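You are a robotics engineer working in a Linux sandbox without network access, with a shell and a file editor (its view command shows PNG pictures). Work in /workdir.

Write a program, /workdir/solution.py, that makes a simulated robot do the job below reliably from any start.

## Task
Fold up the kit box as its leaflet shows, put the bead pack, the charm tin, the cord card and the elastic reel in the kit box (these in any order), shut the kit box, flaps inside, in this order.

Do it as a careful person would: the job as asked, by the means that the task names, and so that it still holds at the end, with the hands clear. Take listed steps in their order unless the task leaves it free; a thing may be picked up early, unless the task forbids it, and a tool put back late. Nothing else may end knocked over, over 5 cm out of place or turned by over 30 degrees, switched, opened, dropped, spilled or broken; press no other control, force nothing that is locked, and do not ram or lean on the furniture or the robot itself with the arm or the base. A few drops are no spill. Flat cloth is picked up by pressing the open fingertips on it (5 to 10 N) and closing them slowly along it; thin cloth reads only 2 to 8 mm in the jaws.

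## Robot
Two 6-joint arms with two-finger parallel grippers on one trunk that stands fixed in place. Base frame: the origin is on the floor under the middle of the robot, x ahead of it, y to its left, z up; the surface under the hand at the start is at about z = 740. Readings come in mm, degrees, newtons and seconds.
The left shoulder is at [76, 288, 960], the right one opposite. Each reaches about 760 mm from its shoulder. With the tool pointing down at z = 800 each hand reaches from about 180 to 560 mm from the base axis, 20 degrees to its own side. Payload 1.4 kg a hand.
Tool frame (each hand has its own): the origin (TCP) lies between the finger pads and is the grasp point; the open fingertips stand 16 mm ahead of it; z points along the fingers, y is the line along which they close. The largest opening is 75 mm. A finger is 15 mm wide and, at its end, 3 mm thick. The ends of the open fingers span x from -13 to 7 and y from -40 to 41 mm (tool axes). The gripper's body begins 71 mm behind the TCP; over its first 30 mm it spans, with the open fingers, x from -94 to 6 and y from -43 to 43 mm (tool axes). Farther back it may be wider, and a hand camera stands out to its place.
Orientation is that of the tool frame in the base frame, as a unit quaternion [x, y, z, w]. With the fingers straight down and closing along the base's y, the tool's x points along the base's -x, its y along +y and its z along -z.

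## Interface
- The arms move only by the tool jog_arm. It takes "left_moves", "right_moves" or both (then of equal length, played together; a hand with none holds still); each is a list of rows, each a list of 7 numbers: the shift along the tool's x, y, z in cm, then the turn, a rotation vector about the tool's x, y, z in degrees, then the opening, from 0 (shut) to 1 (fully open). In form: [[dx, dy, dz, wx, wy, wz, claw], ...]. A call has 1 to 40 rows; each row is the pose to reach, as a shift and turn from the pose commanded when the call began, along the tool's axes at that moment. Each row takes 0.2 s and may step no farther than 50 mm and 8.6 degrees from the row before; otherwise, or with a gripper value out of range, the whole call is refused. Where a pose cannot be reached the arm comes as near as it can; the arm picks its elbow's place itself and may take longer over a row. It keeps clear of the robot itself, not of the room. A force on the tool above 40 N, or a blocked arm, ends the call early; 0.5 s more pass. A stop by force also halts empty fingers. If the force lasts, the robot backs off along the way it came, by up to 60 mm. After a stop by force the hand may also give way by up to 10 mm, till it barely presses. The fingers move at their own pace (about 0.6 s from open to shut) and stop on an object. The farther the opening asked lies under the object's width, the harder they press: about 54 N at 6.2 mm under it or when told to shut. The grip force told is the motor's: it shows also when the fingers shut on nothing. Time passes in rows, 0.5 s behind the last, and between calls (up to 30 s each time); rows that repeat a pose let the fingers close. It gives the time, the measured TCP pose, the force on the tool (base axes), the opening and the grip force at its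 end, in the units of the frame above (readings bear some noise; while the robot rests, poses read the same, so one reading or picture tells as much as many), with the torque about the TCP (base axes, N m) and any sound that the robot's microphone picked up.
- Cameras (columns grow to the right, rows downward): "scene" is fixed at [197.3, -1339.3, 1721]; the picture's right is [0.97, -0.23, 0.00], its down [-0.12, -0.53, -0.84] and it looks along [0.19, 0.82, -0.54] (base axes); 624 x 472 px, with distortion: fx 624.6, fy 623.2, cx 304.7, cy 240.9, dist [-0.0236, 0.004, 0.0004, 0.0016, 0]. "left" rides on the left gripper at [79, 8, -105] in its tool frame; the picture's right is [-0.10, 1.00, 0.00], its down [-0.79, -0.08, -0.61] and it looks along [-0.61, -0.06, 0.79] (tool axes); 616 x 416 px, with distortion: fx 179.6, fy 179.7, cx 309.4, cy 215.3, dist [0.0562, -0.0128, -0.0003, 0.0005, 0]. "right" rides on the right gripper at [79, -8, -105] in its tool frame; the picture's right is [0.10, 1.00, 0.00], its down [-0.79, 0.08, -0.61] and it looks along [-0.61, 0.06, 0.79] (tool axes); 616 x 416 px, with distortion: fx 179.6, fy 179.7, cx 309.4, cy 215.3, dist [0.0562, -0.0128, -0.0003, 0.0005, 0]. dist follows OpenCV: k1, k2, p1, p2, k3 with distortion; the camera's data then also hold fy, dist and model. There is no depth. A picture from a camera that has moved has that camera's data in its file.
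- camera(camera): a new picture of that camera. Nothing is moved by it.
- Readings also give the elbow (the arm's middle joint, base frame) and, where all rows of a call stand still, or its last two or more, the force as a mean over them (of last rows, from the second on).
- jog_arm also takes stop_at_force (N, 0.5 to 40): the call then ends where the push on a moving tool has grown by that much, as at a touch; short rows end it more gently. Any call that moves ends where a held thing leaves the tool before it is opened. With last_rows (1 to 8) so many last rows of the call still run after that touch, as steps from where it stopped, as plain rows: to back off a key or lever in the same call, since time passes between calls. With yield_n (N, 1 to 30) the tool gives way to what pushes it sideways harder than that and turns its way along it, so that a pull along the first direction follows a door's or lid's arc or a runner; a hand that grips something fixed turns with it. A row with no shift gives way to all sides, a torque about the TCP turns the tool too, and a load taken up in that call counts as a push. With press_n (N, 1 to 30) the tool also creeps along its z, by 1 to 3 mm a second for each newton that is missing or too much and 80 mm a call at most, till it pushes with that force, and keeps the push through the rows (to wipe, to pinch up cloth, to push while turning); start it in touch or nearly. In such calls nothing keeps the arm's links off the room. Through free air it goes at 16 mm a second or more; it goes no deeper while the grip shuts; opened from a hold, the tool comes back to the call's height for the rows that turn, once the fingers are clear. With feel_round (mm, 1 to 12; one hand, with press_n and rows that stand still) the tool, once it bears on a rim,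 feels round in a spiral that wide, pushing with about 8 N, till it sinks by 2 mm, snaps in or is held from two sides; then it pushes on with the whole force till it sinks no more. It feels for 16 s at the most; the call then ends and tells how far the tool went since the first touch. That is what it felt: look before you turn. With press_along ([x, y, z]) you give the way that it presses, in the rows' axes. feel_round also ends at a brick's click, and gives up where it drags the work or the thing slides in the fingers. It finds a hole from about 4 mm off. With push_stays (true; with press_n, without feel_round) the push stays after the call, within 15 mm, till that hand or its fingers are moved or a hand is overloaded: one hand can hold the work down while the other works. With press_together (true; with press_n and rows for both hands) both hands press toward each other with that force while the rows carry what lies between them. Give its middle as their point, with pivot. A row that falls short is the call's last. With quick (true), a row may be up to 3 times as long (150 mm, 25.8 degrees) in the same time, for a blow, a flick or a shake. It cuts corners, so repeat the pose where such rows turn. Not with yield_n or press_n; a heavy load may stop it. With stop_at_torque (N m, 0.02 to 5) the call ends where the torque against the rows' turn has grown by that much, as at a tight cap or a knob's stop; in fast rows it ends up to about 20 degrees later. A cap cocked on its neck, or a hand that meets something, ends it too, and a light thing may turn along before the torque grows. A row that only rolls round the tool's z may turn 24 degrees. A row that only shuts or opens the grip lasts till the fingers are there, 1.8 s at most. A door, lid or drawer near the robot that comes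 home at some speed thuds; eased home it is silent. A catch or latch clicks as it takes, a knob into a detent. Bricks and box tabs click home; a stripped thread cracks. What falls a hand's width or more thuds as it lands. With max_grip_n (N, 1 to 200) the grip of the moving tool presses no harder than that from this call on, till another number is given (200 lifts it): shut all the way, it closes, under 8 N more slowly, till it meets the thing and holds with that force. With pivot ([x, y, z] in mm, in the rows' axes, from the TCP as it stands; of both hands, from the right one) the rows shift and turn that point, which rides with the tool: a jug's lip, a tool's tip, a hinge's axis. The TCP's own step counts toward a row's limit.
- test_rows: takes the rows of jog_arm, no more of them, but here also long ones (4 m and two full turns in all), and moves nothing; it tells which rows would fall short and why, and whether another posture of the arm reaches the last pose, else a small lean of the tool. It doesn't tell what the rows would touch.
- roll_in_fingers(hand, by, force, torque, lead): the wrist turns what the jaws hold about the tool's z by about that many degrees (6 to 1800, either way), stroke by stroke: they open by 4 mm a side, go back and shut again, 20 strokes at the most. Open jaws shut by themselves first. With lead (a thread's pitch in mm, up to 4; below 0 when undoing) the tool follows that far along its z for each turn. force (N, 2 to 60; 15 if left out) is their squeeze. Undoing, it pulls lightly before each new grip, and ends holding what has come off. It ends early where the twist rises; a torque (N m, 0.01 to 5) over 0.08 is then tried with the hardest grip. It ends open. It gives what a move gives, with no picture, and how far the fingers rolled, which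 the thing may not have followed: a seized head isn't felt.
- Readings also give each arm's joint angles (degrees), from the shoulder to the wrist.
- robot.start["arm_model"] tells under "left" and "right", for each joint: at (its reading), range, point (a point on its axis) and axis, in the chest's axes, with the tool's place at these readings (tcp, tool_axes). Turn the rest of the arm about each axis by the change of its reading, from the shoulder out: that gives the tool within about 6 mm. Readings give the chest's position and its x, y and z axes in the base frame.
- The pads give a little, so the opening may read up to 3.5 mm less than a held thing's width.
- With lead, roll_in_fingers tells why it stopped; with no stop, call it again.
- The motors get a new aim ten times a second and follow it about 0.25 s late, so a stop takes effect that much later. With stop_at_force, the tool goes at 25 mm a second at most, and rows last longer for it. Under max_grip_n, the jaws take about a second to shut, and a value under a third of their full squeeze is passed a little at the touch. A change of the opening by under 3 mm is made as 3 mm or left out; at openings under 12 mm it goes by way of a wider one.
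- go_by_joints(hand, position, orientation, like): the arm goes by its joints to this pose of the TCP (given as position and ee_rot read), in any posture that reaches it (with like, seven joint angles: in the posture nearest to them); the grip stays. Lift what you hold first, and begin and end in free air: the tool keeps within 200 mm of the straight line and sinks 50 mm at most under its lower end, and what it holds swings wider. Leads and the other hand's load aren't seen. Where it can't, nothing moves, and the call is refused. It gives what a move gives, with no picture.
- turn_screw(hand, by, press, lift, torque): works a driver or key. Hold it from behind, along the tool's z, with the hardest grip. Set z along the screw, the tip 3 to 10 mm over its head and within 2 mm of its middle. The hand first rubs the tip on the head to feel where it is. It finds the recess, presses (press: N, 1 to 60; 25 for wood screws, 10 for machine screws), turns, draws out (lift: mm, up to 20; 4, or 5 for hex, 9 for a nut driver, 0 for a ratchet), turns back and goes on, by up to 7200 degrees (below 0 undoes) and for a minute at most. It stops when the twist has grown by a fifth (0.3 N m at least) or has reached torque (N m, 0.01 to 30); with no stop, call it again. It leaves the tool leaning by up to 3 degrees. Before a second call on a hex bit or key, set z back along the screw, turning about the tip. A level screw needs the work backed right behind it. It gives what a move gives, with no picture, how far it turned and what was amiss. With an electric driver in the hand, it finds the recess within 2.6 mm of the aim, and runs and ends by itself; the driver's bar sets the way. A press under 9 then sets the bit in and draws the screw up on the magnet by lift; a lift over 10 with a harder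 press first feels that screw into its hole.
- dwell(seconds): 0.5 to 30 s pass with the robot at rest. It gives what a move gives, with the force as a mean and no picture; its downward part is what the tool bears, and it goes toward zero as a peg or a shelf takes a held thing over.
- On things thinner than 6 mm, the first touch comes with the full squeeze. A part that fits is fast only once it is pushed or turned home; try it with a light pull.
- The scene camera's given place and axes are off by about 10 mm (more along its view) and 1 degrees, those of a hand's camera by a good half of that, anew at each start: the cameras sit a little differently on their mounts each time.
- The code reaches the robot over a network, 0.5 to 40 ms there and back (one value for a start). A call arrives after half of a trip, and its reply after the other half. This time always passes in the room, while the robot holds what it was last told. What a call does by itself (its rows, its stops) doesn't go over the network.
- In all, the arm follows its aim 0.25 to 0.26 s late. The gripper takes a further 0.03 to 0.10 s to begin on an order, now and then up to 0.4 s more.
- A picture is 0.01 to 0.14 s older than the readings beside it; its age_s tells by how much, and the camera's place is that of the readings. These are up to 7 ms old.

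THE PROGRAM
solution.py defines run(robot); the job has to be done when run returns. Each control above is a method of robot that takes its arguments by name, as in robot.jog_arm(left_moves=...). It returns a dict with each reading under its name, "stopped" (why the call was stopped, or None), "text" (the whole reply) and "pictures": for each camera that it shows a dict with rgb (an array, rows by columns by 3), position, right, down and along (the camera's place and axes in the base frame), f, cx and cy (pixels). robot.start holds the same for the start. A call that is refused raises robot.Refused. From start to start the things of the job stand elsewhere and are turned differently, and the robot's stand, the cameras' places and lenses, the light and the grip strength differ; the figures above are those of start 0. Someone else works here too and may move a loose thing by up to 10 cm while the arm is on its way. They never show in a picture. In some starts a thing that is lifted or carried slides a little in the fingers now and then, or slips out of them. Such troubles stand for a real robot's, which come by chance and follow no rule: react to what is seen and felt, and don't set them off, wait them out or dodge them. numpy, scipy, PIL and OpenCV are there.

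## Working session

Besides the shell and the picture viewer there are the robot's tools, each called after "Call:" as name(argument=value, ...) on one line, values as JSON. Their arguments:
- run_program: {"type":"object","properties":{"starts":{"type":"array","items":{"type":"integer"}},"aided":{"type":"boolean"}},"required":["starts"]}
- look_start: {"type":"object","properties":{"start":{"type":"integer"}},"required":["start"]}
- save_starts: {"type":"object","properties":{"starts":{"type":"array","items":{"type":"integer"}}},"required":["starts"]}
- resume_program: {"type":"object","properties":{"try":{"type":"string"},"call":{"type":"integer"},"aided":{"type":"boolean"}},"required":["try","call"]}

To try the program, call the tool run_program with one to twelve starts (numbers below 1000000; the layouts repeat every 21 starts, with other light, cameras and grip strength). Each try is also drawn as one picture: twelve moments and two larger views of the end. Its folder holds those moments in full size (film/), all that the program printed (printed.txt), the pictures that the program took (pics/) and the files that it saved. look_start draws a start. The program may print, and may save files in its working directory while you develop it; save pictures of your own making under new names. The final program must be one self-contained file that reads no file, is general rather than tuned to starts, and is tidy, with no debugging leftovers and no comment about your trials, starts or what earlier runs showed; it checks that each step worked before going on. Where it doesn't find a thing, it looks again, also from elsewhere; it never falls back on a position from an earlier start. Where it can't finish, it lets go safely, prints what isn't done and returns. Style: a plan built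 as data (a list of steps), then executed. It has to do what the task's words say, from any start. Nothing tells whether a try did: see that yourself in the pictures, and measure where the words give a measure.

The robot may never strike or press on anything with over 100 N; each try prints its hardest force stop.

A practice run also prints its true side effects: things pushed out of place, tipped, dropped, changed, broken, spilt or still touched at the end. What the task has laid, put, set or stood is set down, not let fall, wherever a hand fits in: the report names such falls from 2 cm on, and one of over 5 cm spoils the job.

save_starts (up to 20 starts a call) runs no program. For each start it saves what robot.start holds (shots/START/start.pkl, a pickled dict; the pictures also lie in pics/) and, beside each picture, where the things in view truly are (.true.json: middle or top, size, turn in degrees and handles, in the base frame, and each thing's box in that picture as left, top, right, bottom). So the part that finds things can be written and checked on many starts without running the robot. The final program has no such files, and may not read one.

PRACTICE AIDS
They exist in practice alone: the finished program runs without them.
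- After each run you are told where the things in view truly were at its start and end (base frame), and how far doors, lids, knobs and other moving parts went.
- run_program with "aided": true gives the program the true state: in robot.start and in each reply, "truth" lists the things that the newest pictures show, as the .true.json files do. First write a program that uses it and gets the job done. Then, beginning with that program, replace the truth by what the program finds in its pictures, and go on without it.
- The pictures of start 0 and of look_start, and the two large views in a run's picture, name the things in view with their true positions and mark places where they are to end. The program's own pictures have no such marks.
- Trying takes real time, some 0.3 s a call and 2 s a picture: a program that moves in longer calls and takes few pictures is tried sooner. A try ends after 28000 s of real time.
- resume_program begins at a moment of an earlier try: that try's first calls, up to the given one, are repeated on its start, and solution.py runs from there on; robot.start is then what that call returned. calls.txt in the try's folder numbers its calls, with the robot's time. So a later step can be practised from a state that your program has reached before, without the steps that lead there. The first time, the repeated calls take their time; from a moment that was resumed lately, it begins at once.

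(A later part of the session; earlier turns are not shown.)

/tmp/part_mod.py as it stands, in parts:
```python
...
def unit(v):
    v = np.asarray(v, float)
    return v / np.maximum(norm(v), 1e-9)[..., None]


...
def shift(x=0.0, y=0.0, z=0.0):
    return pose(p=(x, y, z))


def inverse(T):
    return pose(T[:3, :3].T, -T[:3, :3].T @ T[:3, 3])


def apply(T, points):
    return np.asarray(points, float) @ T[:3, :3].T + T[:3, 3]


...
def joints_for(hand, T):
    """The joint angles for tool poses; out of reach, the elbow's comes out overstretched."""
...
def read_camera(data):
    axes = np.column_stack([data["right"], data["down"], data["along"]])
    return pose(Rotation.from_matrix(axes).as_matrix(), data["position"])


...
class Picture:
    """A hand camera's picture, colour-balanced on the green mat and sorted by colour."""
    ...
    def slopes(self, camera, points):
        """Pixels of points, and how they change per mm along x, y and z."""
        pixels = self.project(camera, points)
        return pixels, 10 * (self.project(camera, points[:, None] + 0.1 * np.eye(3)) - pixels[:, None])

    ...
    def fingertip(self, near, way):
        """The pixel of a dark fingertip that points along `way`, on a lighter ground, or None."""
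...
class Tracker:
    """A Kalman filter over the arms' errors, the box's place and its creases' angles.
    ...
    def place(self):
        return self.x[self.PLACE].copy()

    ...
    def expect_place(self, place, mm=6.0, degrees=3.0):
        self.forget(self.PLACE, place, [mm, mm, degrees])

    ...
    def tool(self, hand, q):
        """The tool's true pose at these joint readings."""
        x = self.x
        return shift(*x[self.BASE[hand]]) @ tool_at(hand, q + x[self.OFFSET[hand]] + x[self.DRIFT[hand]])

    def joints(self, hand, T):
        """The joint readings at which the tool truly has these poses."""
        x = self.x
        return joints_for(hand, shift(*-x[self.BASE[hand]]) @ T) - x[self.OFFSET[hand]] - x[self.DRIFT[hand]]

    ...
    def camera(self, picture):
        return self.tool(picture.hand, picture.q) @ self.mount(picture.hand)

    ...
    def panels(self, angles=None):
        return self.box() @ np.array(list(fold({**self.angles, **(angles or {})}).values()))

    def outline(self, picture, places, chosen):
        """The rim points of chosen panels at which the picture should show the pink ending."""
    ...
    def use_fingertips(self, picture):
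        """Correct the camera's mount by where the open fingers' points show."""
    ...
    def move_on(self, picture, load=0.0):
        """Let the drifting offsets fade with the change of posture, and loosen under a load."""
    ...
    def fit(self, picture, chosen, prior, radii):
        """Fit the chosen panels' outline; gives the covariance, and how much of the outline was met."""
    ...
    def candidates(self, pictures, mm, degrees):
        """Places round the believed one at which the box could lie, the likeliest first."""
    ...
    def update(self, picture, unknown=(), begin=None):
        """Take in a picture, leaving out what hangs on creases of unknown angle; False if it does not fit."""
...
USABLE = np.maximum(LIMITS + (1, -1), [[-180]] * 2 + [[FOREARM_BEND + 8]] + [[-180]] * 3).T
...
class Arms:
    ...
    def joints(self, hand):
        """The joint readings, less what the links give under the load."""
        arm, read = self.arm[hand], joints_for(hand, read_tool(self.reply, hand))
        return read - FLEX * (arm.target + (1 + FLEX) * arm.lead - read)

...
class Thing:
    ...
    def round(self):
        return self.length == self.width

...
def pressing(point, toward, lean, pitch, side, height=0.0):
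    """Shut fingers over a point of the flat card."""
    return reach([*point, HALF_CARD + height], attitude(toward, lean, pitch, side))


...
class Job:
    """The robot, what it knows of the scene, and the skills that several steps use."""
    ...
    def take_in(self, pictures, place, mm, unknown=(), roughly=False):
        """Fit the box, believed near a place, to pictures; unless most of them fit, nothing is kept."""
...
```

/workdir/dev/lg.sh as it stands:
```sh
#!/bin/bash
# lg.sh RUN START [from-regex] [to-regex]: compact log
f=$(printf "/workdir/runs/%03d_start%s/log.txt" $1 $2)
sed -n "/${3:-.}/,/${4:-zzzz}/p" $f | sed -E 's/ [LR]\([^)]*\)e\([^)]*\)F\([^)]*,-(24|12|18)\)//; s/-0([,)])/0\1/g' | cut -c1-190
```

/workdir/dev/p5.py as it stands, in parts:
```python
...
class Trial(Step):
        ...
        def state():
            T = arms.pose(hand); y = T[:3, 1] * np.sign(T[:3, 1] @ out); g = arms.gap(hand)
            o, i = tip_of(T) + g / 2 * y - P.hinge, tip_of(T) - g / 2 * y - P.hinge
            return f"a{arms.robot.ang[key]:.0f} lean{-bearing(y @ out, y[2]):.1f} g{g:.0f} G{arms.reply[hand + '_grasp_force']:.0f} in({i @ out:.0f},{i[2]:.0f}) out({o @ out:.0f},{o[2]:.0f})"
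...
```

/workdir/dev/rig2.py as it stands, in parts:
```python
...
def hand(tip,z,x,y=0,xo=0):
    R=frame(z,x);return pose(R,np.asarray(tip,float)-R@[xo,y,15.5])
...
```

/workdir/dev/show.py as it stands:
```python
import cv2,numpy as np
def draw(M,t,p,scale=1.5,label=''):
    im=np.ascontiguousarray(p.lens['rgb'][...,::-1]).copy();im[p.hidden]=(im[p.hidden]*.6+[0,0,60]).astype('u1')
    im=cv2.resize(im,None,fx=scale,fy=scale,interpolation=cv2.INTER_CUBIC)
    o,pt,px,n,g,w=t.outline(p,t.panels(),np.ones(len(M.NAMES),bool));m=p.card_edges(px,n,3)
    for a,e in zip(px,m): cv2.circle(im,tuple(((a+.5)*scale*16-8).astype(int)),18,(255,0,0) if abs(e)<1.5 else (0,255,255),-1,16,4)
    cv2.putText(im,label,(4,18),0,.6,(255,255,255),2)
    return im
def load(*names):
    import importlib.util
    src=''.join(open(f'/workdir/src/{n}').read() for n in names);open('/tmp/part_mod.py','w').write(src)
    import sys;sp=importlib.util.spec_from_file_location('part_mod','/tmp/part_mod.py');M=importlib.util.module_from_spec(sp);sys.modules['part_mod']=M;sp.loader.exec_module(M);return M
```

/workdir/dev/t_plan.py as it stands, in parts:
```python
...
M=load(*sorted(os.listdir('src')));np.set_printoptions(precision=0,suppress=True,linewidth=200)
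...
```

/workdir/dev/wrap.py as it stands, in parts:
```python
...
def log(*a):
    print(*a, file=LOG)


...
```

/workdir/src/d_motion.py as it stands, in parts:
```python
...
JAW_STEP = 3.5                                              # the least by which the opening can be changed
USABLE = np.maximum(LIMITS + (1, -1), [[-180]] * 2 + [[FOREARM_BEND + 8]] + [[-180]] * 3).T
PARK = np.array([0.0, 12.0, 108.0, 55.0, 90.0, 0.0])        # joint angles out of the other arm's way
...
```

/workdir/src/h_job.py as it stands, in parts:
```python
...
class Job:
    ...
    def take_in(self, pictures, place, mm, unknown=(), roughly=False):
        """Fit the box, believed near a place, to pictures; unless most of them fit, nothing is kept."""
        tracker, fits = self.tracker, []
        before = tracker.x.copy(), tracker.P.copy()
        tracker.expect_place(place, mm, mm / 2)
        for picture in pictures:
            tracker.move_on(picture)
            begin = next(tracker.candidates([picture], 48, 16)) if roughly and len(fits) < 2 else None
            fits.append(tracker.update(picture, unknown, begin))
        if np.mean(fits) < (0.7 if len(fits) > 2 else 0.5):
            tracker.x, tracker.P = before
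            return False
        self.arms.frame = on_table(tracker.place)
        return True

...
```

```bash
cd /workdir && cat > dev/pic.py <<'EOF'
"pic.py out files...: tile pictures (optionally crop x0,y0,x1,y1 and scale) into v/out.png"
import sys,cv2,numpy as np
a=sys.argv[2:];crop=None;sc=1;cols=2
while '=' in a[0]:
    k,v=a.pop(0).split('=')
    if k=='c': crop=list(map(int,v.split(',')))
    if k=='s': sc=float(v)
    if k=='n': cols=int(v)
I=[cv2.imread(f) for f in a]
if crop: I=[i[crop[1]:crop[3],crop[0]:crop[2]] for i in I]
I=[cv2.resize(i,None,fx=sc,fy=sc,interpolation=cv2.INTER_CUBIC if sc>1 else cv2.INTER_AREA) for i in I];h,w=I[0].shape[:2];I=[cv2.resize(i,(w,h)) for i in I]
while len(I)%cols: I.append(I[0]*0)
cv2.imwrite(f'/workdir/v/{sys.argv[1]}.png',np.vstack([np.hstack(I[i:i+cols]) for i in range(0,len(I),cols)]))
EOF
ls runs/069_start14/film | tr '\n' ' '; f=(runs/069_start14/film/*); python3 dev/pic.py a c=110,60,470,360 s=1.1 n=3 ${f[2]} ${f[3]} ${f[5]}; python3 dev/pic.py b s=0.6 n=3 runs/069_start4/pics/00[1-9]*.png
```

```text
00_0s.png 01_10s.png 02_10s.png 03_31s.png 04_31s.png 05_36s.png 06_36s.png 07_42s.png 08_42s.png 09_48s.png 10_48s.png 11_49s.png 
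```

View /workdir/v/a.png

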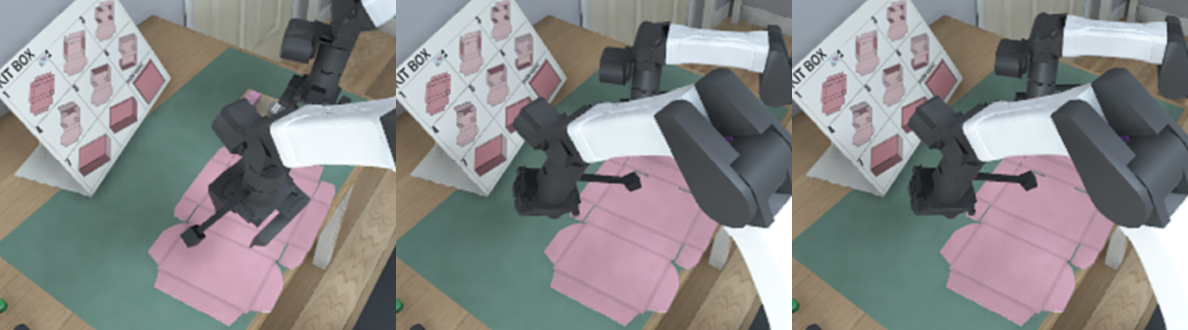

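View /workdir/v/b.png

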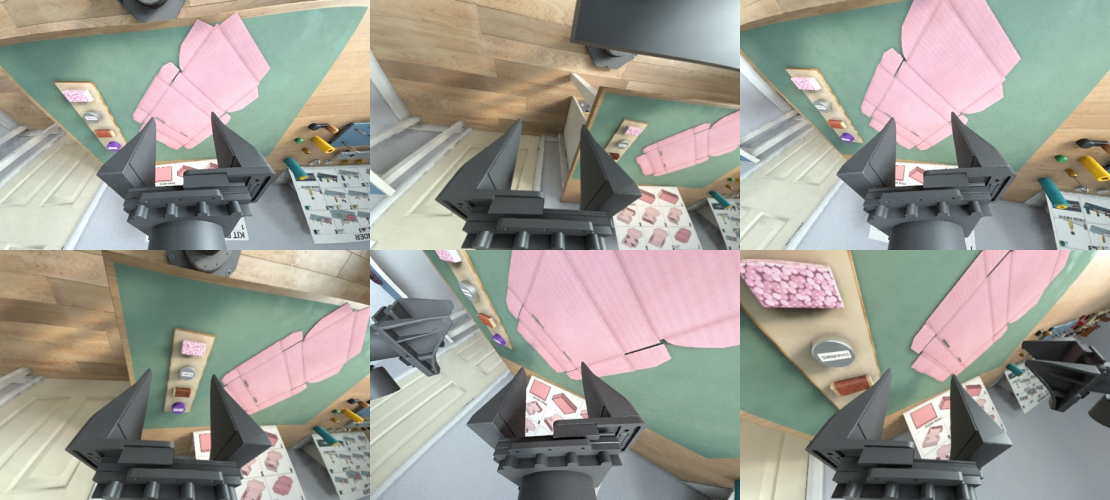

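```bash
cd /workdir && cat > /tmp/a.py <<'EOF'
import sys,pickle,glob,json;sys.path.insert(0,'/workdir/dev')
import os;os.chdir('/workdir')
from t_plan import *
SS=pickle.load(open('runs/069_start14/state.pkl','rb'));print(list(SS))
S=pickle.loads(SS[14]);t=M.Tracker.__new__(M.Tracker);t.__dict__=S['tracker'];F=S['arms']['frame']
print(S['arm']['right']['target'], t.joints('right',F@M.shift(z=88)@M.pressing((118,-86),315,12,24,-1)), t.x[21:42], t.x[0:21])
EOF
python3 /tmp/a.py; sed -n 14,22p runs/069_start14/calls.txt | cut -c1-200; python3 dev/pic.py a c=0,600,1280,1000 s=0.9 n=1 runs/069_start14/film.png; cat runs/069_start4/pics/004_left.json | tr -d ' \n' | cut -c1-300; sed -n 15,30p dev/t_tab.py | cut -c1-200
```

```text
[14]
[ 16.  31.  86.  58.  61. -20.] [ 26.  72.  21.  62.  71. -20.] [-1.  0.  2.  5. -1. -0.  0. -0.  0.  0. -0. -0. 11. -2.  0. -3.  0. -8. -0.  0. -0.] [  0.  -1.   2.   0.  -1.   1.   0.  -0.   0.   0.  -0.  -0.  -6.   2.  -1.  -2.   3. -12.  -0.  -0.  -0.]
14 14.6 s camera
15 31.1 s jog_arm
16 31.8 s go_by_joints
17 32.6 s go_by_joints
18 33.9 s jog_arm
19 35.0 s jog_arm
20 35.7 s go_by_joints
21 36.5 s go_by_joints
22 37.8 s jog_arm
{"position":[306.8,256.8,1016.0],"right":[0.096,0.9797,-0.1762],"down":[0.7913,0.0322,0.6105],"along":[0.6038,-0.1981,-0.7721],"f":179.6,"cx":309.4,"cy":215.3,"fy":179.7,"dist":[0.0562,-0.0128,-0.0003,0.0005,0],"model":"radial","age_s":0.051}
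        u=copy.deepcopy(t);u.expect_place(c,60,20);ok=[]
        for i,p in enumerate(P): u.move_on(p);ok.append(u.update(p,begin=next(u.candidates([p],48,16)) if i<2 else None))
        if np.mean(ok)>.7: return u,P,k
    return u,P,9
if __name__=='__main__':
  out={}
  for s in [-1,-3,-7]+list(range(20)):
    t0=time.time();t,P,k=calib(s)
    T=things(abs(s));b=T['kit box'];G=M.on_table(t.place)@M.inverse(M.on_table([*b['centre'][:2],b['yaw']]))
    tab=M.Table(t,P);r=[]
    for n,g in M.GOODS.items():
        f=M.find_good(t,P,g,tab.low,tab.high,6);c=M.apply(G,T[n]['centre']);y=T[n]['yaw']+t.place[2]-b['yaw'];tab.goods[n]=np.r_[c[:2],y]
        r.append('%.2f:'%M.find_good.score+('-' if f is None else '%.0f,%.0f'%tuple(f[:2]-c[:2])+('' if g.round else '/%.0f'%((f[2]-y+90)%180-90))))
    c=np.mean(list(tab.goods.values()),0)
    print(s,k,(t.place-[*b['centre'][:2],b['yaw']]).round(),(tab.board-c)[:2].round(),round((tab.board[2]-y)%180-90),*r,'%.0f'%(time.time()-t0));out[s]=(t.__dict__,tab.__dict__)
  pickle.dump(out,open('dev/tabs.pkl','wb'))
```

View /workdir/v/a.png

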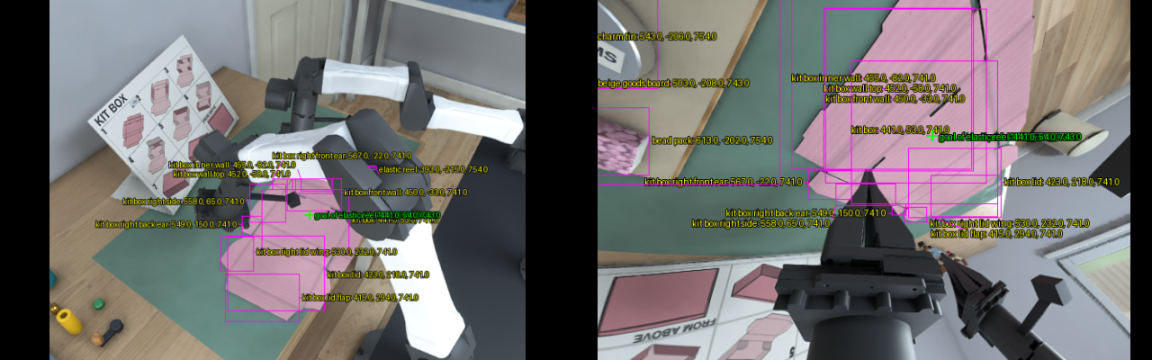

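```bash
cd /workdir && sed -i 's/\[\[FOREARM_BEND + 8\]\]/[[FOREARM_BEND + 18]]/' src/d_motion.py && cat > dev/t_sur.py <<'EOF'
"t_sur.py RUN START: replay the survey's search on a run's pictures"
import sys,pickle,glob,json,os;sys.path.insert(0,'/workdir/dev');os.chdir('/workdir')
from t_plan import *
import cv2
def lens(f):
    d=json.load(open(f[:-3]+'json'));d['rgb']=cv2.imread(f)[...,::-1].copy();return d
def setup(r,s):
    d=f'runs/{r:03d}_start{s}';t=M.Tracker(pickle.load(open(f'shots/{s}/start.pkl','rb')))
    P=[]
    for f in sorted(glob.glob(d+'/pics/*.png'))[3:13]:
        h=f.split('_')[-1][:-4];l=lens(f);P.append(M.Picture(h,l,M.joints_for(h,M.read_camera(l)@M.inverse(t.mounts[h])),75))
    j=M.Job.__new__(M.Job);j.tracker=t;j.arms=type('A',(),{})();return j,P
if __name__=='__main__':
    j,P=setup(int(sys.argv[1]),int(sys.argv[2]));t=j.tracker;np.set_printoptions(precision=1)
    print([t.use_fingertips(p) for p in P]);t.expect_place((450,100,0))
    u=M.Tracker.update
    def spy(s,p,*a): r=u(s,p,*a);print('  ',p.hand[0],r,np.round(s.last_fit).astype(int),s.place.round(),end=';');return r
    M.Tracker.update=spy
    for c in list(t.candidates(P[:2],192,180))[:2]: print('\ncand',c);print(j.take_in(P,c,30,roughly=True))
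EOF
python3 dev/t_sur.py 69 4
```

```text
[True, False, True, False, True, False, True, True, True, True]

cand [470. 156.  42.]
   l True [124 137] [495. 146.  44.];   r True [57 61] [494. 141.  44.];   l True [117 129] [491. 143.  44.];   r False [ 66 136] [491. 143.  44.];   l True [ 84 102] [490. 143.  44.];   r False [ 43 128] [490. 143.  44.];   l True [113 126] [492. 143.  44.];   r False [31 74] [492. 143.  44.];   l True [123 130] [492. 143.  44.];   r False [25 54] [492. 143.  44.];False

cand [510. 116.  48.]
   l True [126 137] [502. 137.  44.];   r True [58 62] [501. 134.  43.];   l True [116 129] [496. 137.  44.];   r False [ 65 136] [496. 137.  44.];   l True [ 84 102] [495. 137.  44.];   r False [ 40 127] [495. 137.  44.];   l True [113 126] [497. 137.  44.];   r False [28 78] [497. 137.  44.];   l True [123 130] [497. 137.  44.];   r False [23 55] [497. 137.  44.];False
```

```bash
cd /workdir && sed -n '/^def draw/,/^def /p' dev/show.py | head -14; cat > /tmp/a.py <<'EOF'
import sys;sys.path.insert(0,'/workdir/dev')
from t_sur import *
j,P=setup(69,4);t=j.tracker;np.set_printoptions(precision=1)
[t.use_fingertips(p) for p in P];t.expect_place((470,156,42),30,15);print(t.x[36:42])
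ims=[]
for i,p in enumerate(P[:6]):
    t.move_on(p);r=t.update(p,(),next(t.candidates([p],48,16)) if i<2 else None)
    if i in(3,5):
        t2=pickle.loads(pickle.dumps(t.__dict__));x=t.x.copy();t.fit(p,np.ones(len(M.NAMES),bool),x.copy(),(20,12,7,4,3,3));print(t.x[21:42])
        im=p.rgb.clip(0,255).astype('u1')[...,::-1].copy();im[p.hidden]//=2;im[p.pink,1]=60
        o=t.outline(p,t.panels(),np.ones(len(M.NAMES),bool))
        for u,v in o[2]: cv2.circle(im,(int(u),int(v)),1,(0,255,255),-1)
        ims.append(im);t.x=x
cv2.imwrite('v/a.png',np.hstack(ims))
EOF
python3 /tmp/a.py
```

```text
def draw(M,t,p,scale=1.5,label=''):
    im=np.ascontiguousarray(p.lens['rgb'][...,::-1]).copy();im[p.hidden]=(im[p.hidden]*.6+[0,0,60]).astype('u1')
    im=cv2.resize(im,None,fx=scale,fy=scale,interpolation=cv2.INTER_CUBIC)
    o,pt,px,n,g,w=t.outline(p,t.panels(),np.ones(len(M.NAMES),bool));m=p.card_edges(px,n,3)
    for a,e in zip(px,m): cv2.circle(im,tuple(((a+.5)*scale*16-8).astype(int)),18,(255,0,0) if abs(e)<1.5 else (0,255,255),-1,16,4)
    cv2.putText(im,label,(4,18),0,.6,(255,255,255),2)
    return im
def load(*names):
[ 4.4 -5.5  5.8  0.4  0.4 -0.3]
[ 0.5  0.6  0.7  3.6  0.8 -0.6  0.   0.   0.   0.   0.1 -0.   3.9  1.6  1.7  5.6 -8.3  5.5 -0.8 -0.1 -0.6]
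[ 0.6  0.4  1.1  2.  -0.2 -0.7 -0.   0.   0.   0.   0.   0.   1.1  0.1  0.3  4.9 -6.6  5.6 -0.1  0.2 -0.5]
```

View /workdir/v/a.png

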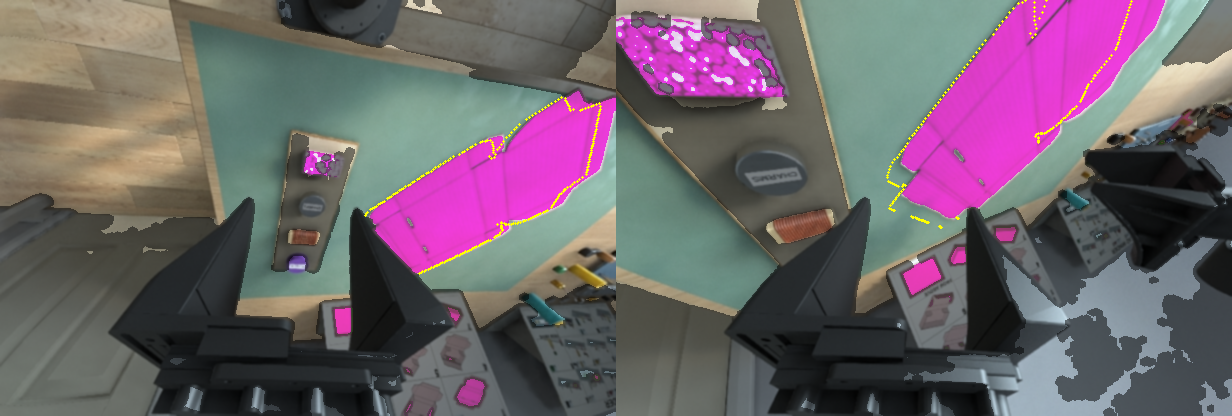

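```bash
cd /workdir && cat > /tmp/a.py <<'EOF'
import sys;sys.path.insert(0,'/workdir/dev')
from t_sur import *
import copy
j,P=setup(69,4);t0=j.tracker;np.set_printoptions(precision=1)
for p in P[1::2]:
    u=copy.deepcopy(t0);tool=u.tool('right',p.q);pts=M.apply(tool,M.APEX+np.outer([-1,1],M.Y)*39.2);px,sl=p.slopes(u.camera(p),pts)
    print([None if (f:=p.fingertip(a,M.unit(tool[:3,2]@s))) is None else (f-a).round(1).tolist() for a,s in zip(px,sl)],end=' ')
print()
for tips in (1,0):
  for order,rough in (([2,3,0,1,4,5,6,7,8,9],2),(range(10),10),([2,3,4,5,6,7,8,9,0,1],10)):
    t=copy.deepcopy(t0)
    if tips: [t.use_fingertips(p) for p in P]
    t.expect_place((470,156,42),30,15);out=[]
    for n,i in enumerate(order):
        p=P[i];t.move_on(p);t.update(p,(),next(t.candidates([p],48,16)) if n<rough else None);out.append('%d:%.2f'%(i,t.last_fit[0]/t.last_fit[1]))
    print(tips,*out,t.place.round(),t.x[21:27],t.x[33:42])
EOF
python3 /tmp/a.py
```

```text
[None, [-4.9, 8.5]] [None, [-5.0, 8.5]] [None, [-7.7, 8.0]] [[-9.3, 7.3], [-5.0, 8.0]] [[-9.7, 6.6], [-4.8, 9.0]] 
1 2:0.92 3:0.96 0:0.93 1:0.01 4:0.80 5:0.81 6:0.90 7:0.90 8:0.95 9:0.98 [486. 141.  45.] [-0.8  0.3  1.1  3.   2.  -2.2] [ 8.9  5.7  2.   5.1 -8.1  5.6 -0.7  0.2 -0.7]
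1 0:0.90 1:0.93 2:0.91 3:0.95 4:0.83 5:0.85 6:0.88 7:0.93 8:0.95 9:0.98 [483. 140.  44.] [-0.4  0.5  1.2  3.5  1.7 -1.7] [ 10.2   3.2   3.2   5.2 -10.    5.2  -1.5   0.1  -0.8]
1 2:0.92 3:0.96 4:0.81 5:0.79 6:0.88 7:0.90 8:0.95 9:0.98 0:0.93 1:0.93 [484. 140.  44.] [-0.6  0.6  1.3  3.1  1.6 -2. ] [10.3  3.8  4.   5.4 -9.4  5.1 -1.3  0.1 -0.7]
0 2:0.92 3:0.95 0:0.92 1:0.93 4:0.85 5:0.96 6:0.88 7:0.94 8:0.95 9:0.98 [484. 140.  44.] [-0.7  0.5  1.2  3.6  1.9 -1.7] [10.3  3.   0.5  5.3 -6.   1.6 -1.4  0.3 -0.9]
0 0:0.92 1:0.93 2:0.91 3:0.95 4:0.84 5:0.96 6:0.89 7:0.93 8:0.95 9:0.98 [484. 140.  44.] [-0.6  0.6  1.1  3.6  1.9 -1.5] [10.5  2.8  0.7  5.1 -6.   1.7 -1.4  0.4 -1. ]
0 2:0.92 3:0.95 4:0.82 5:0.96 6:0.89 7:0.95 8:0.95 9:0.99 0:0.92 1:0.97 [486. 140.  44.] [-0.8  0.6  1.2  3.2  1.9 -1.8] [10.   3.4  1.1  5.4 -5.1  2.4 -1.1  0.4 -0.8]
```

```bash
cd /workdir && sed -i 's/if roughly and len(fits) < 2 else None/if roughly else None/' src/h_job.py
sed -n '/def fingertip/,/^class Tracker/p' src/c_vision.py; dev/lg.sh 69 3 "== 4" | grep -v "get_in_st\|let_go\|scanned" | sed -n '1,12p;36,46p' | cut -c1-170
```

```text
    def fingertip(self, near, way):
        """The pixel of a dark fingertip that points along `way`, on a lighter ground, or None."""
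        frame = np.array([[-way[1], way[0]], way])
        offsets = grid(np.arange(-26, 26, 0.5), np.arange(-30, 26, 0.5)).reshape(104, 112, 2)
        patch = self.sample(self.rgb[..., :2].max(-1), near + offsets @ frame, order=1)
        dark, light = np.percentile(patch[30:74, :16], 20), np.percentile(patch[:, -30:], 15)
        parts = ndimage.label(patch < (dark + light) / 2)[0]
        roots = parts[30:74, 4][parts[30:74, 4] > 0]
        if light < 1.4 * dark or not len(roots):
            return None
        finger = offsets[parts == np.bincount(roots).argmax()]
        end = finger[:, 1].max()
        point = finger[finger[:, 1] > end - 2]
        if end > 22 or np.ptp(point[:, 0]) > 7:
            return None
        return near + np.array([point[:, 0].mean(), end]) @ frame


# ---------------------------------------------------------------- where things are

class Tracker:
== 4 fold in the right back ear @158 245s real 737s
   team@158 [('r', ['right', 22, 25, 18]), ('l', [[-35, 0], 180, 32, 10, 1])] margin 10
159 approach/rise L(-67,-63,103)e(0,-1,0)g12 R(36,-3,103)e(0,-1,0)
160 approach/travel L(-34,-1,102)e(1,-1,-1) R(129,85,101)e(2,-2,-2)
   look@162 ok n2 fit91,126 place(388,129,-84) off(-1,-3,0;0.4)
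163 p1656/hold L(-35,-2,11)e(0,-2,-1)
164 p1656/hold L(-36,-7,4)e(-1,-7,2)F(0,0,-2)
165 p1656/hold
166 p1657 R(127,84,8)e(0,-3,-4)
167 p1660 R(81,88,10)e(3,-3,-2)F(-1,-1,0) rbe=33 RS=94
168 p1660 R(86,82,18)e(27,21,-8)F(0,-1,0)
169 p1660 R(101,43,23)e(27,18,-6)F(1,-1,0) rbe=35 box(1,-18,-1;-8;t0)
== 5 fold in the right front ear @197 290s real 864s
   slide 371,134,-89 -> 431,104,-134 of 431,104,-134 [('left', 270, 10, 10)]
198 approach/rise R(67,65,104)e(1,0,-2)
199 approach/travel L(-97,9,105)e(0,-1,-1)g48 R(429,-11,154)e(0,2,4)
   look@200 ok n1 fit105,126 place(370,134,-90) off(0,1,0;0.6)
201 carry/pinch L(-103,7,19)e(-1,-3,0)g48
202 pinch/grip L(-100,7,18)e(-4,-3,-1)g2G54 LS=90 box(-5,0,0;-1;t0)
203 make_read/carry L(-33,134,20)e(0,-1,-1)g2G54 box(31,61,1;-45;t1)
204 make_read/carry L(-96,11,18)e(0,1,-1)g2G54
205 make_read/carry L(-96,11,17)e(1,1,-2)g24 LS=82
206 make_read/rise L(-95,9,106)e(1,-2,1)g24
```

```bash
cd /workdir && dev/lg.sh 69 6 "== 6" "FAILED" | sed -E 's/ L\([^)]*\)e\([^)]*\)F\([^)]*\)g2G5.//; s/ box\([^)]*\)//' | grep -v "approach\|look" | cut -c1-140 | tail -38
```

```text
185 p1759/pinch L(105,27,19)e(2,-1,0)g48
186 pinch/grip L(95,27,18)e(-1,-1,-1)g2G58 RS=90
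187 p1760/get_under L(97,32,38)e(0,1,-3)g2G58 R(35,-175,44)e(-3,-3,-4) RS=87
188 p1760/get_under R(37,-167,8)e(0,1,0)
189 p1760/get_under R(38,-139,8)e(1,1,0)
190 p1760/get_under R(36,-131,16)e(-1,10,8)F(0,2,2) iw=6 wt=8 fw=14 RS=91
191 p1761 R(36,-131,16)e(-1,10,8)F(0,2,2)
192 roll/follow R(36,-131,28)e(-1,7,5)F(0,1,2) fw=20
193 roll/follow R(38,-126,48)e(0,-1,-1)F(0,0,2) fw=31 rfe=88
194 roll/follow R(38,-118,56)e(1,-1,-1)F(0,1,2)g14 fw=44
195 roll/follow R(40,-104,69)e(2,5,6)F(0,2,2)g27 fw=62 lfe=84
196 roll/follow R(36,-88,72)e(0,5,4)F(0,2,1)g43 fw=78 lfe=87
197 roll/follow R(36,-76,74)e(0,4,3)F(0,2,0)g46 fw=88 rfe=90 lfe=89
198 roll/follow R(36,-65,72)e(1,5,4)F(0,3,-2)g46 iw=11 wt=13 fw=91 rfe=91 lfe=91 LS=82
199 roll/follow R(37,-58,69)e(2,3,6)F(0,2,-2)g49 iw=13 wt=23 rfe=94
200 roll/follow R(36,-49,63)e(1,8,4)F(0,2,-4)g49 wt=38 lfe=94
201 roll/follow R(36,-45,58)e(1,7,5)F(0,0,-4)g49 wt=50 lfe=97
202 roll/follow R(36,-42,49)e(0,6,1)F(0,0,-5)g46G2 wt=65 lfe=99 LS=84
203 roll/follow R(37,-47,37)e(0,-1,-4)F(0,-2,-5)g43G2 wt=94 fw=84 rfe=89 lfe=89 LS=90
204 roll/follow R(38,-47,38)e(2,-1,6)F(0,-3,-5)g40 iw=17
205 roll/follow R(39,-50,32)e(2,-3,1)F(0,-4,-7)g40G2 iw=36 wt=88
206 roll/follow R(39,-60,16)e(2,-12,-9)F(0,-6,-7)g36G2 iw=64 wt=95 fw=88
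207 roll/follow R(41,-56,16)e(3,0,1)F(0,-7,-1)g23G3
208 p1764/press_hom R(37,-51,16)e(2,4,1)F(0,0,-2)g22G2
209 p1764/press_hom R(37,-52,16)e(2,9,1)F(0,0,-2)g21G9
210 p1764/press_hom R(37,-50,17)e(2,11,13)F(0,0,-21)g22G14
211 p1764/press_homg20G50 iw=72 wt=89
212 p1764/press_hom R(37,-49,6)e(2,12,0)g30 iw=61
213 p1764/press_hom R(34,-63,61)e(-1,-2,-1)g30 iw=40 wt=61 fw=59 lfe=86 LS=84
214 p1764/press_hom R(33,-62,63)e(-2,-2,3) iw=38 wt=56 fw=50 rfe=87
215 p1764/press_hom R(35,-58,55)e(0,2,5) iw=43 wt=66
216 p1764/press_hom R(34,-57,49)e(-1,3,3)F(0,0,-2) iw=48 wt=73 fw=48 lfe=88 LS=89
217 p1764/press_hom R(35,-56,49)e(0,4,3)F(0,0,-6)
218 p1764/press_hom
219 p1764/press_hom
220 p1765/ease L(94,27,18)e(-2,-2,-1)g2G58 R(35,-57,47)e(0,-2,-4)
221 p1766 L(97,28,20)e(0,-1,1)g24
   FAILED the tabs did not click
```

```bash
cd /workdir && cat > dev/lf2.sh <<'EOF'
#!/bin/bash
# lf2.sh RUN START [n]: end of each LockFront attempt
f=$(printf "/workdir/runs/%03d_start%s/log.txt" $1 $2)
sed -n '/== 6/,/== 7/p' $f | awk -v n=${3:-3} '/team@/{print} /roll|follow/{b[++k]=$0} /press_hom|FAILED/{for(i=k-n+1;i<=k;i++) if(i>0) print b[i]; k=0; print}' | sed -E 's/ [LR]\([^)]*\)e\([^)]*\)F\([^)]*\)g2G[456].//; s/-0([,)])/0\1/g; s/ p[0-9]+\/press_hom/ h/; s/ roll\/follow/ f/' | cut -c1-130
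EOF
chmod +x dev/lf2.sh; grep -m1 "team@" <(sed -n '/== 6/,$p' runs/069_start6/log.txt); sed -n '/== 6/,/FAILED/p' runs/069_start6/log.txt | grep -E "^(20[5-9]|21[0-2]) " | sed -E 's/^([0-9]+) [^ ]+ (L[^ ]+) .*(box.*)/\1 \2 \3/' | cut -c1-100; dev/lf2.sh 69 9 | head -34
```

```text
   team@181 [('r', [1, 35, 12]), ('l', ['right', 90, 28, 42])] margin 6
205 roll/follow L(96,28,20)e(3,3,1)F(0,2,-13)g2G58 R(39,-50,32)e(2,-3,1)F(0,-4,-7)g40G2 iw=36 wt=88
206 roll/follow L(97,28,19)e(3,3,0)F(0,3,-13)g2G58 R(39,-60,16)e(2,-12,-9)F(0,-6,-7)g36G2 iw=64 wt=9
207 roll/follow L(97,28,19)e(3,2,0)F(0,3,-13)g2G58 R(41,-56,16)e(3,0,1)F(0,-7,-1)g23G3
208 p1764/press_hom L(97,29,19)e(3,3,0)F(0,3,-13)g2G58 R(37,-51,16)e(2,4,1)F(0,0,-2)g22G2
209 p1764/press_hom L(97,29,19)e(3,3,0)F(0,3,-13)g2G58 R(37,-52,16)e(2,9,1)F(0,0,-2)g21G9
210 p1764/press_hom L(97,29,19)e(3,3,-0)F(0,3,-13)g2G58 R(37,-50,17)e(2,11,13)F(0,0,-21)g22G14
211 p1764/press_hom L(97,29,19)e(3,3,-0)F(0,3,-13)g2G58 R(39,-50,16)e(4,11,12)F(0,0,-12)g20G50 iw=72
212 p1764/press_hom L(97,29,19)e(3,3,0)F(0,3,-13)g2G58 R(37,-49,6)e(2,12,0)g30 iw=61
   team@188 [('r', [-1, 10, 25]), ('l', ['left', 90, 15, 42])] margin 11
213 f R(10,-53,31)e(1,-6,0)F(0,-2,-7)g40 lfe=92 wt=98 iw=29 rfe=92
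214 f R(7,-59,15)e(-1,-10,-9)F(0,-5,-8)g35G2 iw=58 rfe=91
215 f R(6,-57,14)e(-2,-2,0)F(0,-7,-3)g24G13 lfe=90 fw=88 wt=97 iw=62 box(1,-3,-1;-0;t0)
216 h R(6,-54,14)e(-4,1,-1)F(0,0,-2)g23G12 box(1,-2,-1;-0;t0)
217 h R(8,-56,14)e(-2,5,-1)F(0,0,-2)g23G10 box(1,-2,-1;-0;t0)
218 h R(7,-53,13)e(-3,8,9)F(0,0,-21)g24G14 box(1,-2,-1;-0;t0)
219 h R(9,-59,13)e(-1,2,9)F(0,0,-12)g8G50 wt=71 iw=109 RS=88 box(1,-2,-1;-0;t0)
220 h R(12,-62,9)e(2,-1,3)g30 box(1,-2,-1;-0;t0)
221 h R(13,-64,62)e(3,-3,0)g30
222 h R(12,-63,64)e(2,-3,4) iw=108
223 h R(13,-62,51)e(3,-2,1)
224 h R(13,-61,51)e(3,-1,5)F(0,0,-2)
225 h R(13,-60,52)e(3,0,6)F(0,0,-6)
226 h R(13,-59,53)e(3,1,7)F(0,0,-12)
227 h R(12,-60,54)e(2,0,8)F(0,0,-18)
   FAILED the tabs did not click
   team@236 [('r', [-1, 10, 25]), ('l', ['left', 90, 15, 42])] margin 11
268 f R(2,-50,32)e(-7,-4,-1)F(0,-1,-6)g42 fw=80 wt=52 iw=79
269 f R(-2,-66,6)e(-10,-18,-20)F(0,-4,-7)g37G2 fw=89 wt=75 iw=95
270 f R(-3,-62,5)e(-10,-6,-9)F(0,-5,-3)g22G2 box(1,-3,-1;0;t0)
271 h R(-1,-53,6)e(-11,2,-9)F(0,0,-2)g22G2 iw=89
272 h R(1,-60,5)e(-9,1,-10)F(0,0,-2)g9G7 wt=71 iw=109 RS=88
273 h R(0,-57,8)e(-10,4,4)F(0,0,-21)g9G7 wt=78 iw=103
274 h R(2,-57,8)e(-8,4,4)F(0,0,-12)g8G50
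275 h R(9,-64,7)e(-1,-3,1)g30
276 h R(11,-63,60)e(1,-2,-2)g30
277 h R(12,-61,61)e(2,-1,1)
278 h R(11,-61,50)e(1,-1,0)
279 h R(11,-62,48)e(1,-2,2)F(0,0,-2)
280 h R(11,-61,49)e(1,-1,3)F(0,0,-6) iw=100
281 h R(11,-60,50)e(1,0,4)F(0,0,-12) wt=81 iw=98 !! heard: click, click
```

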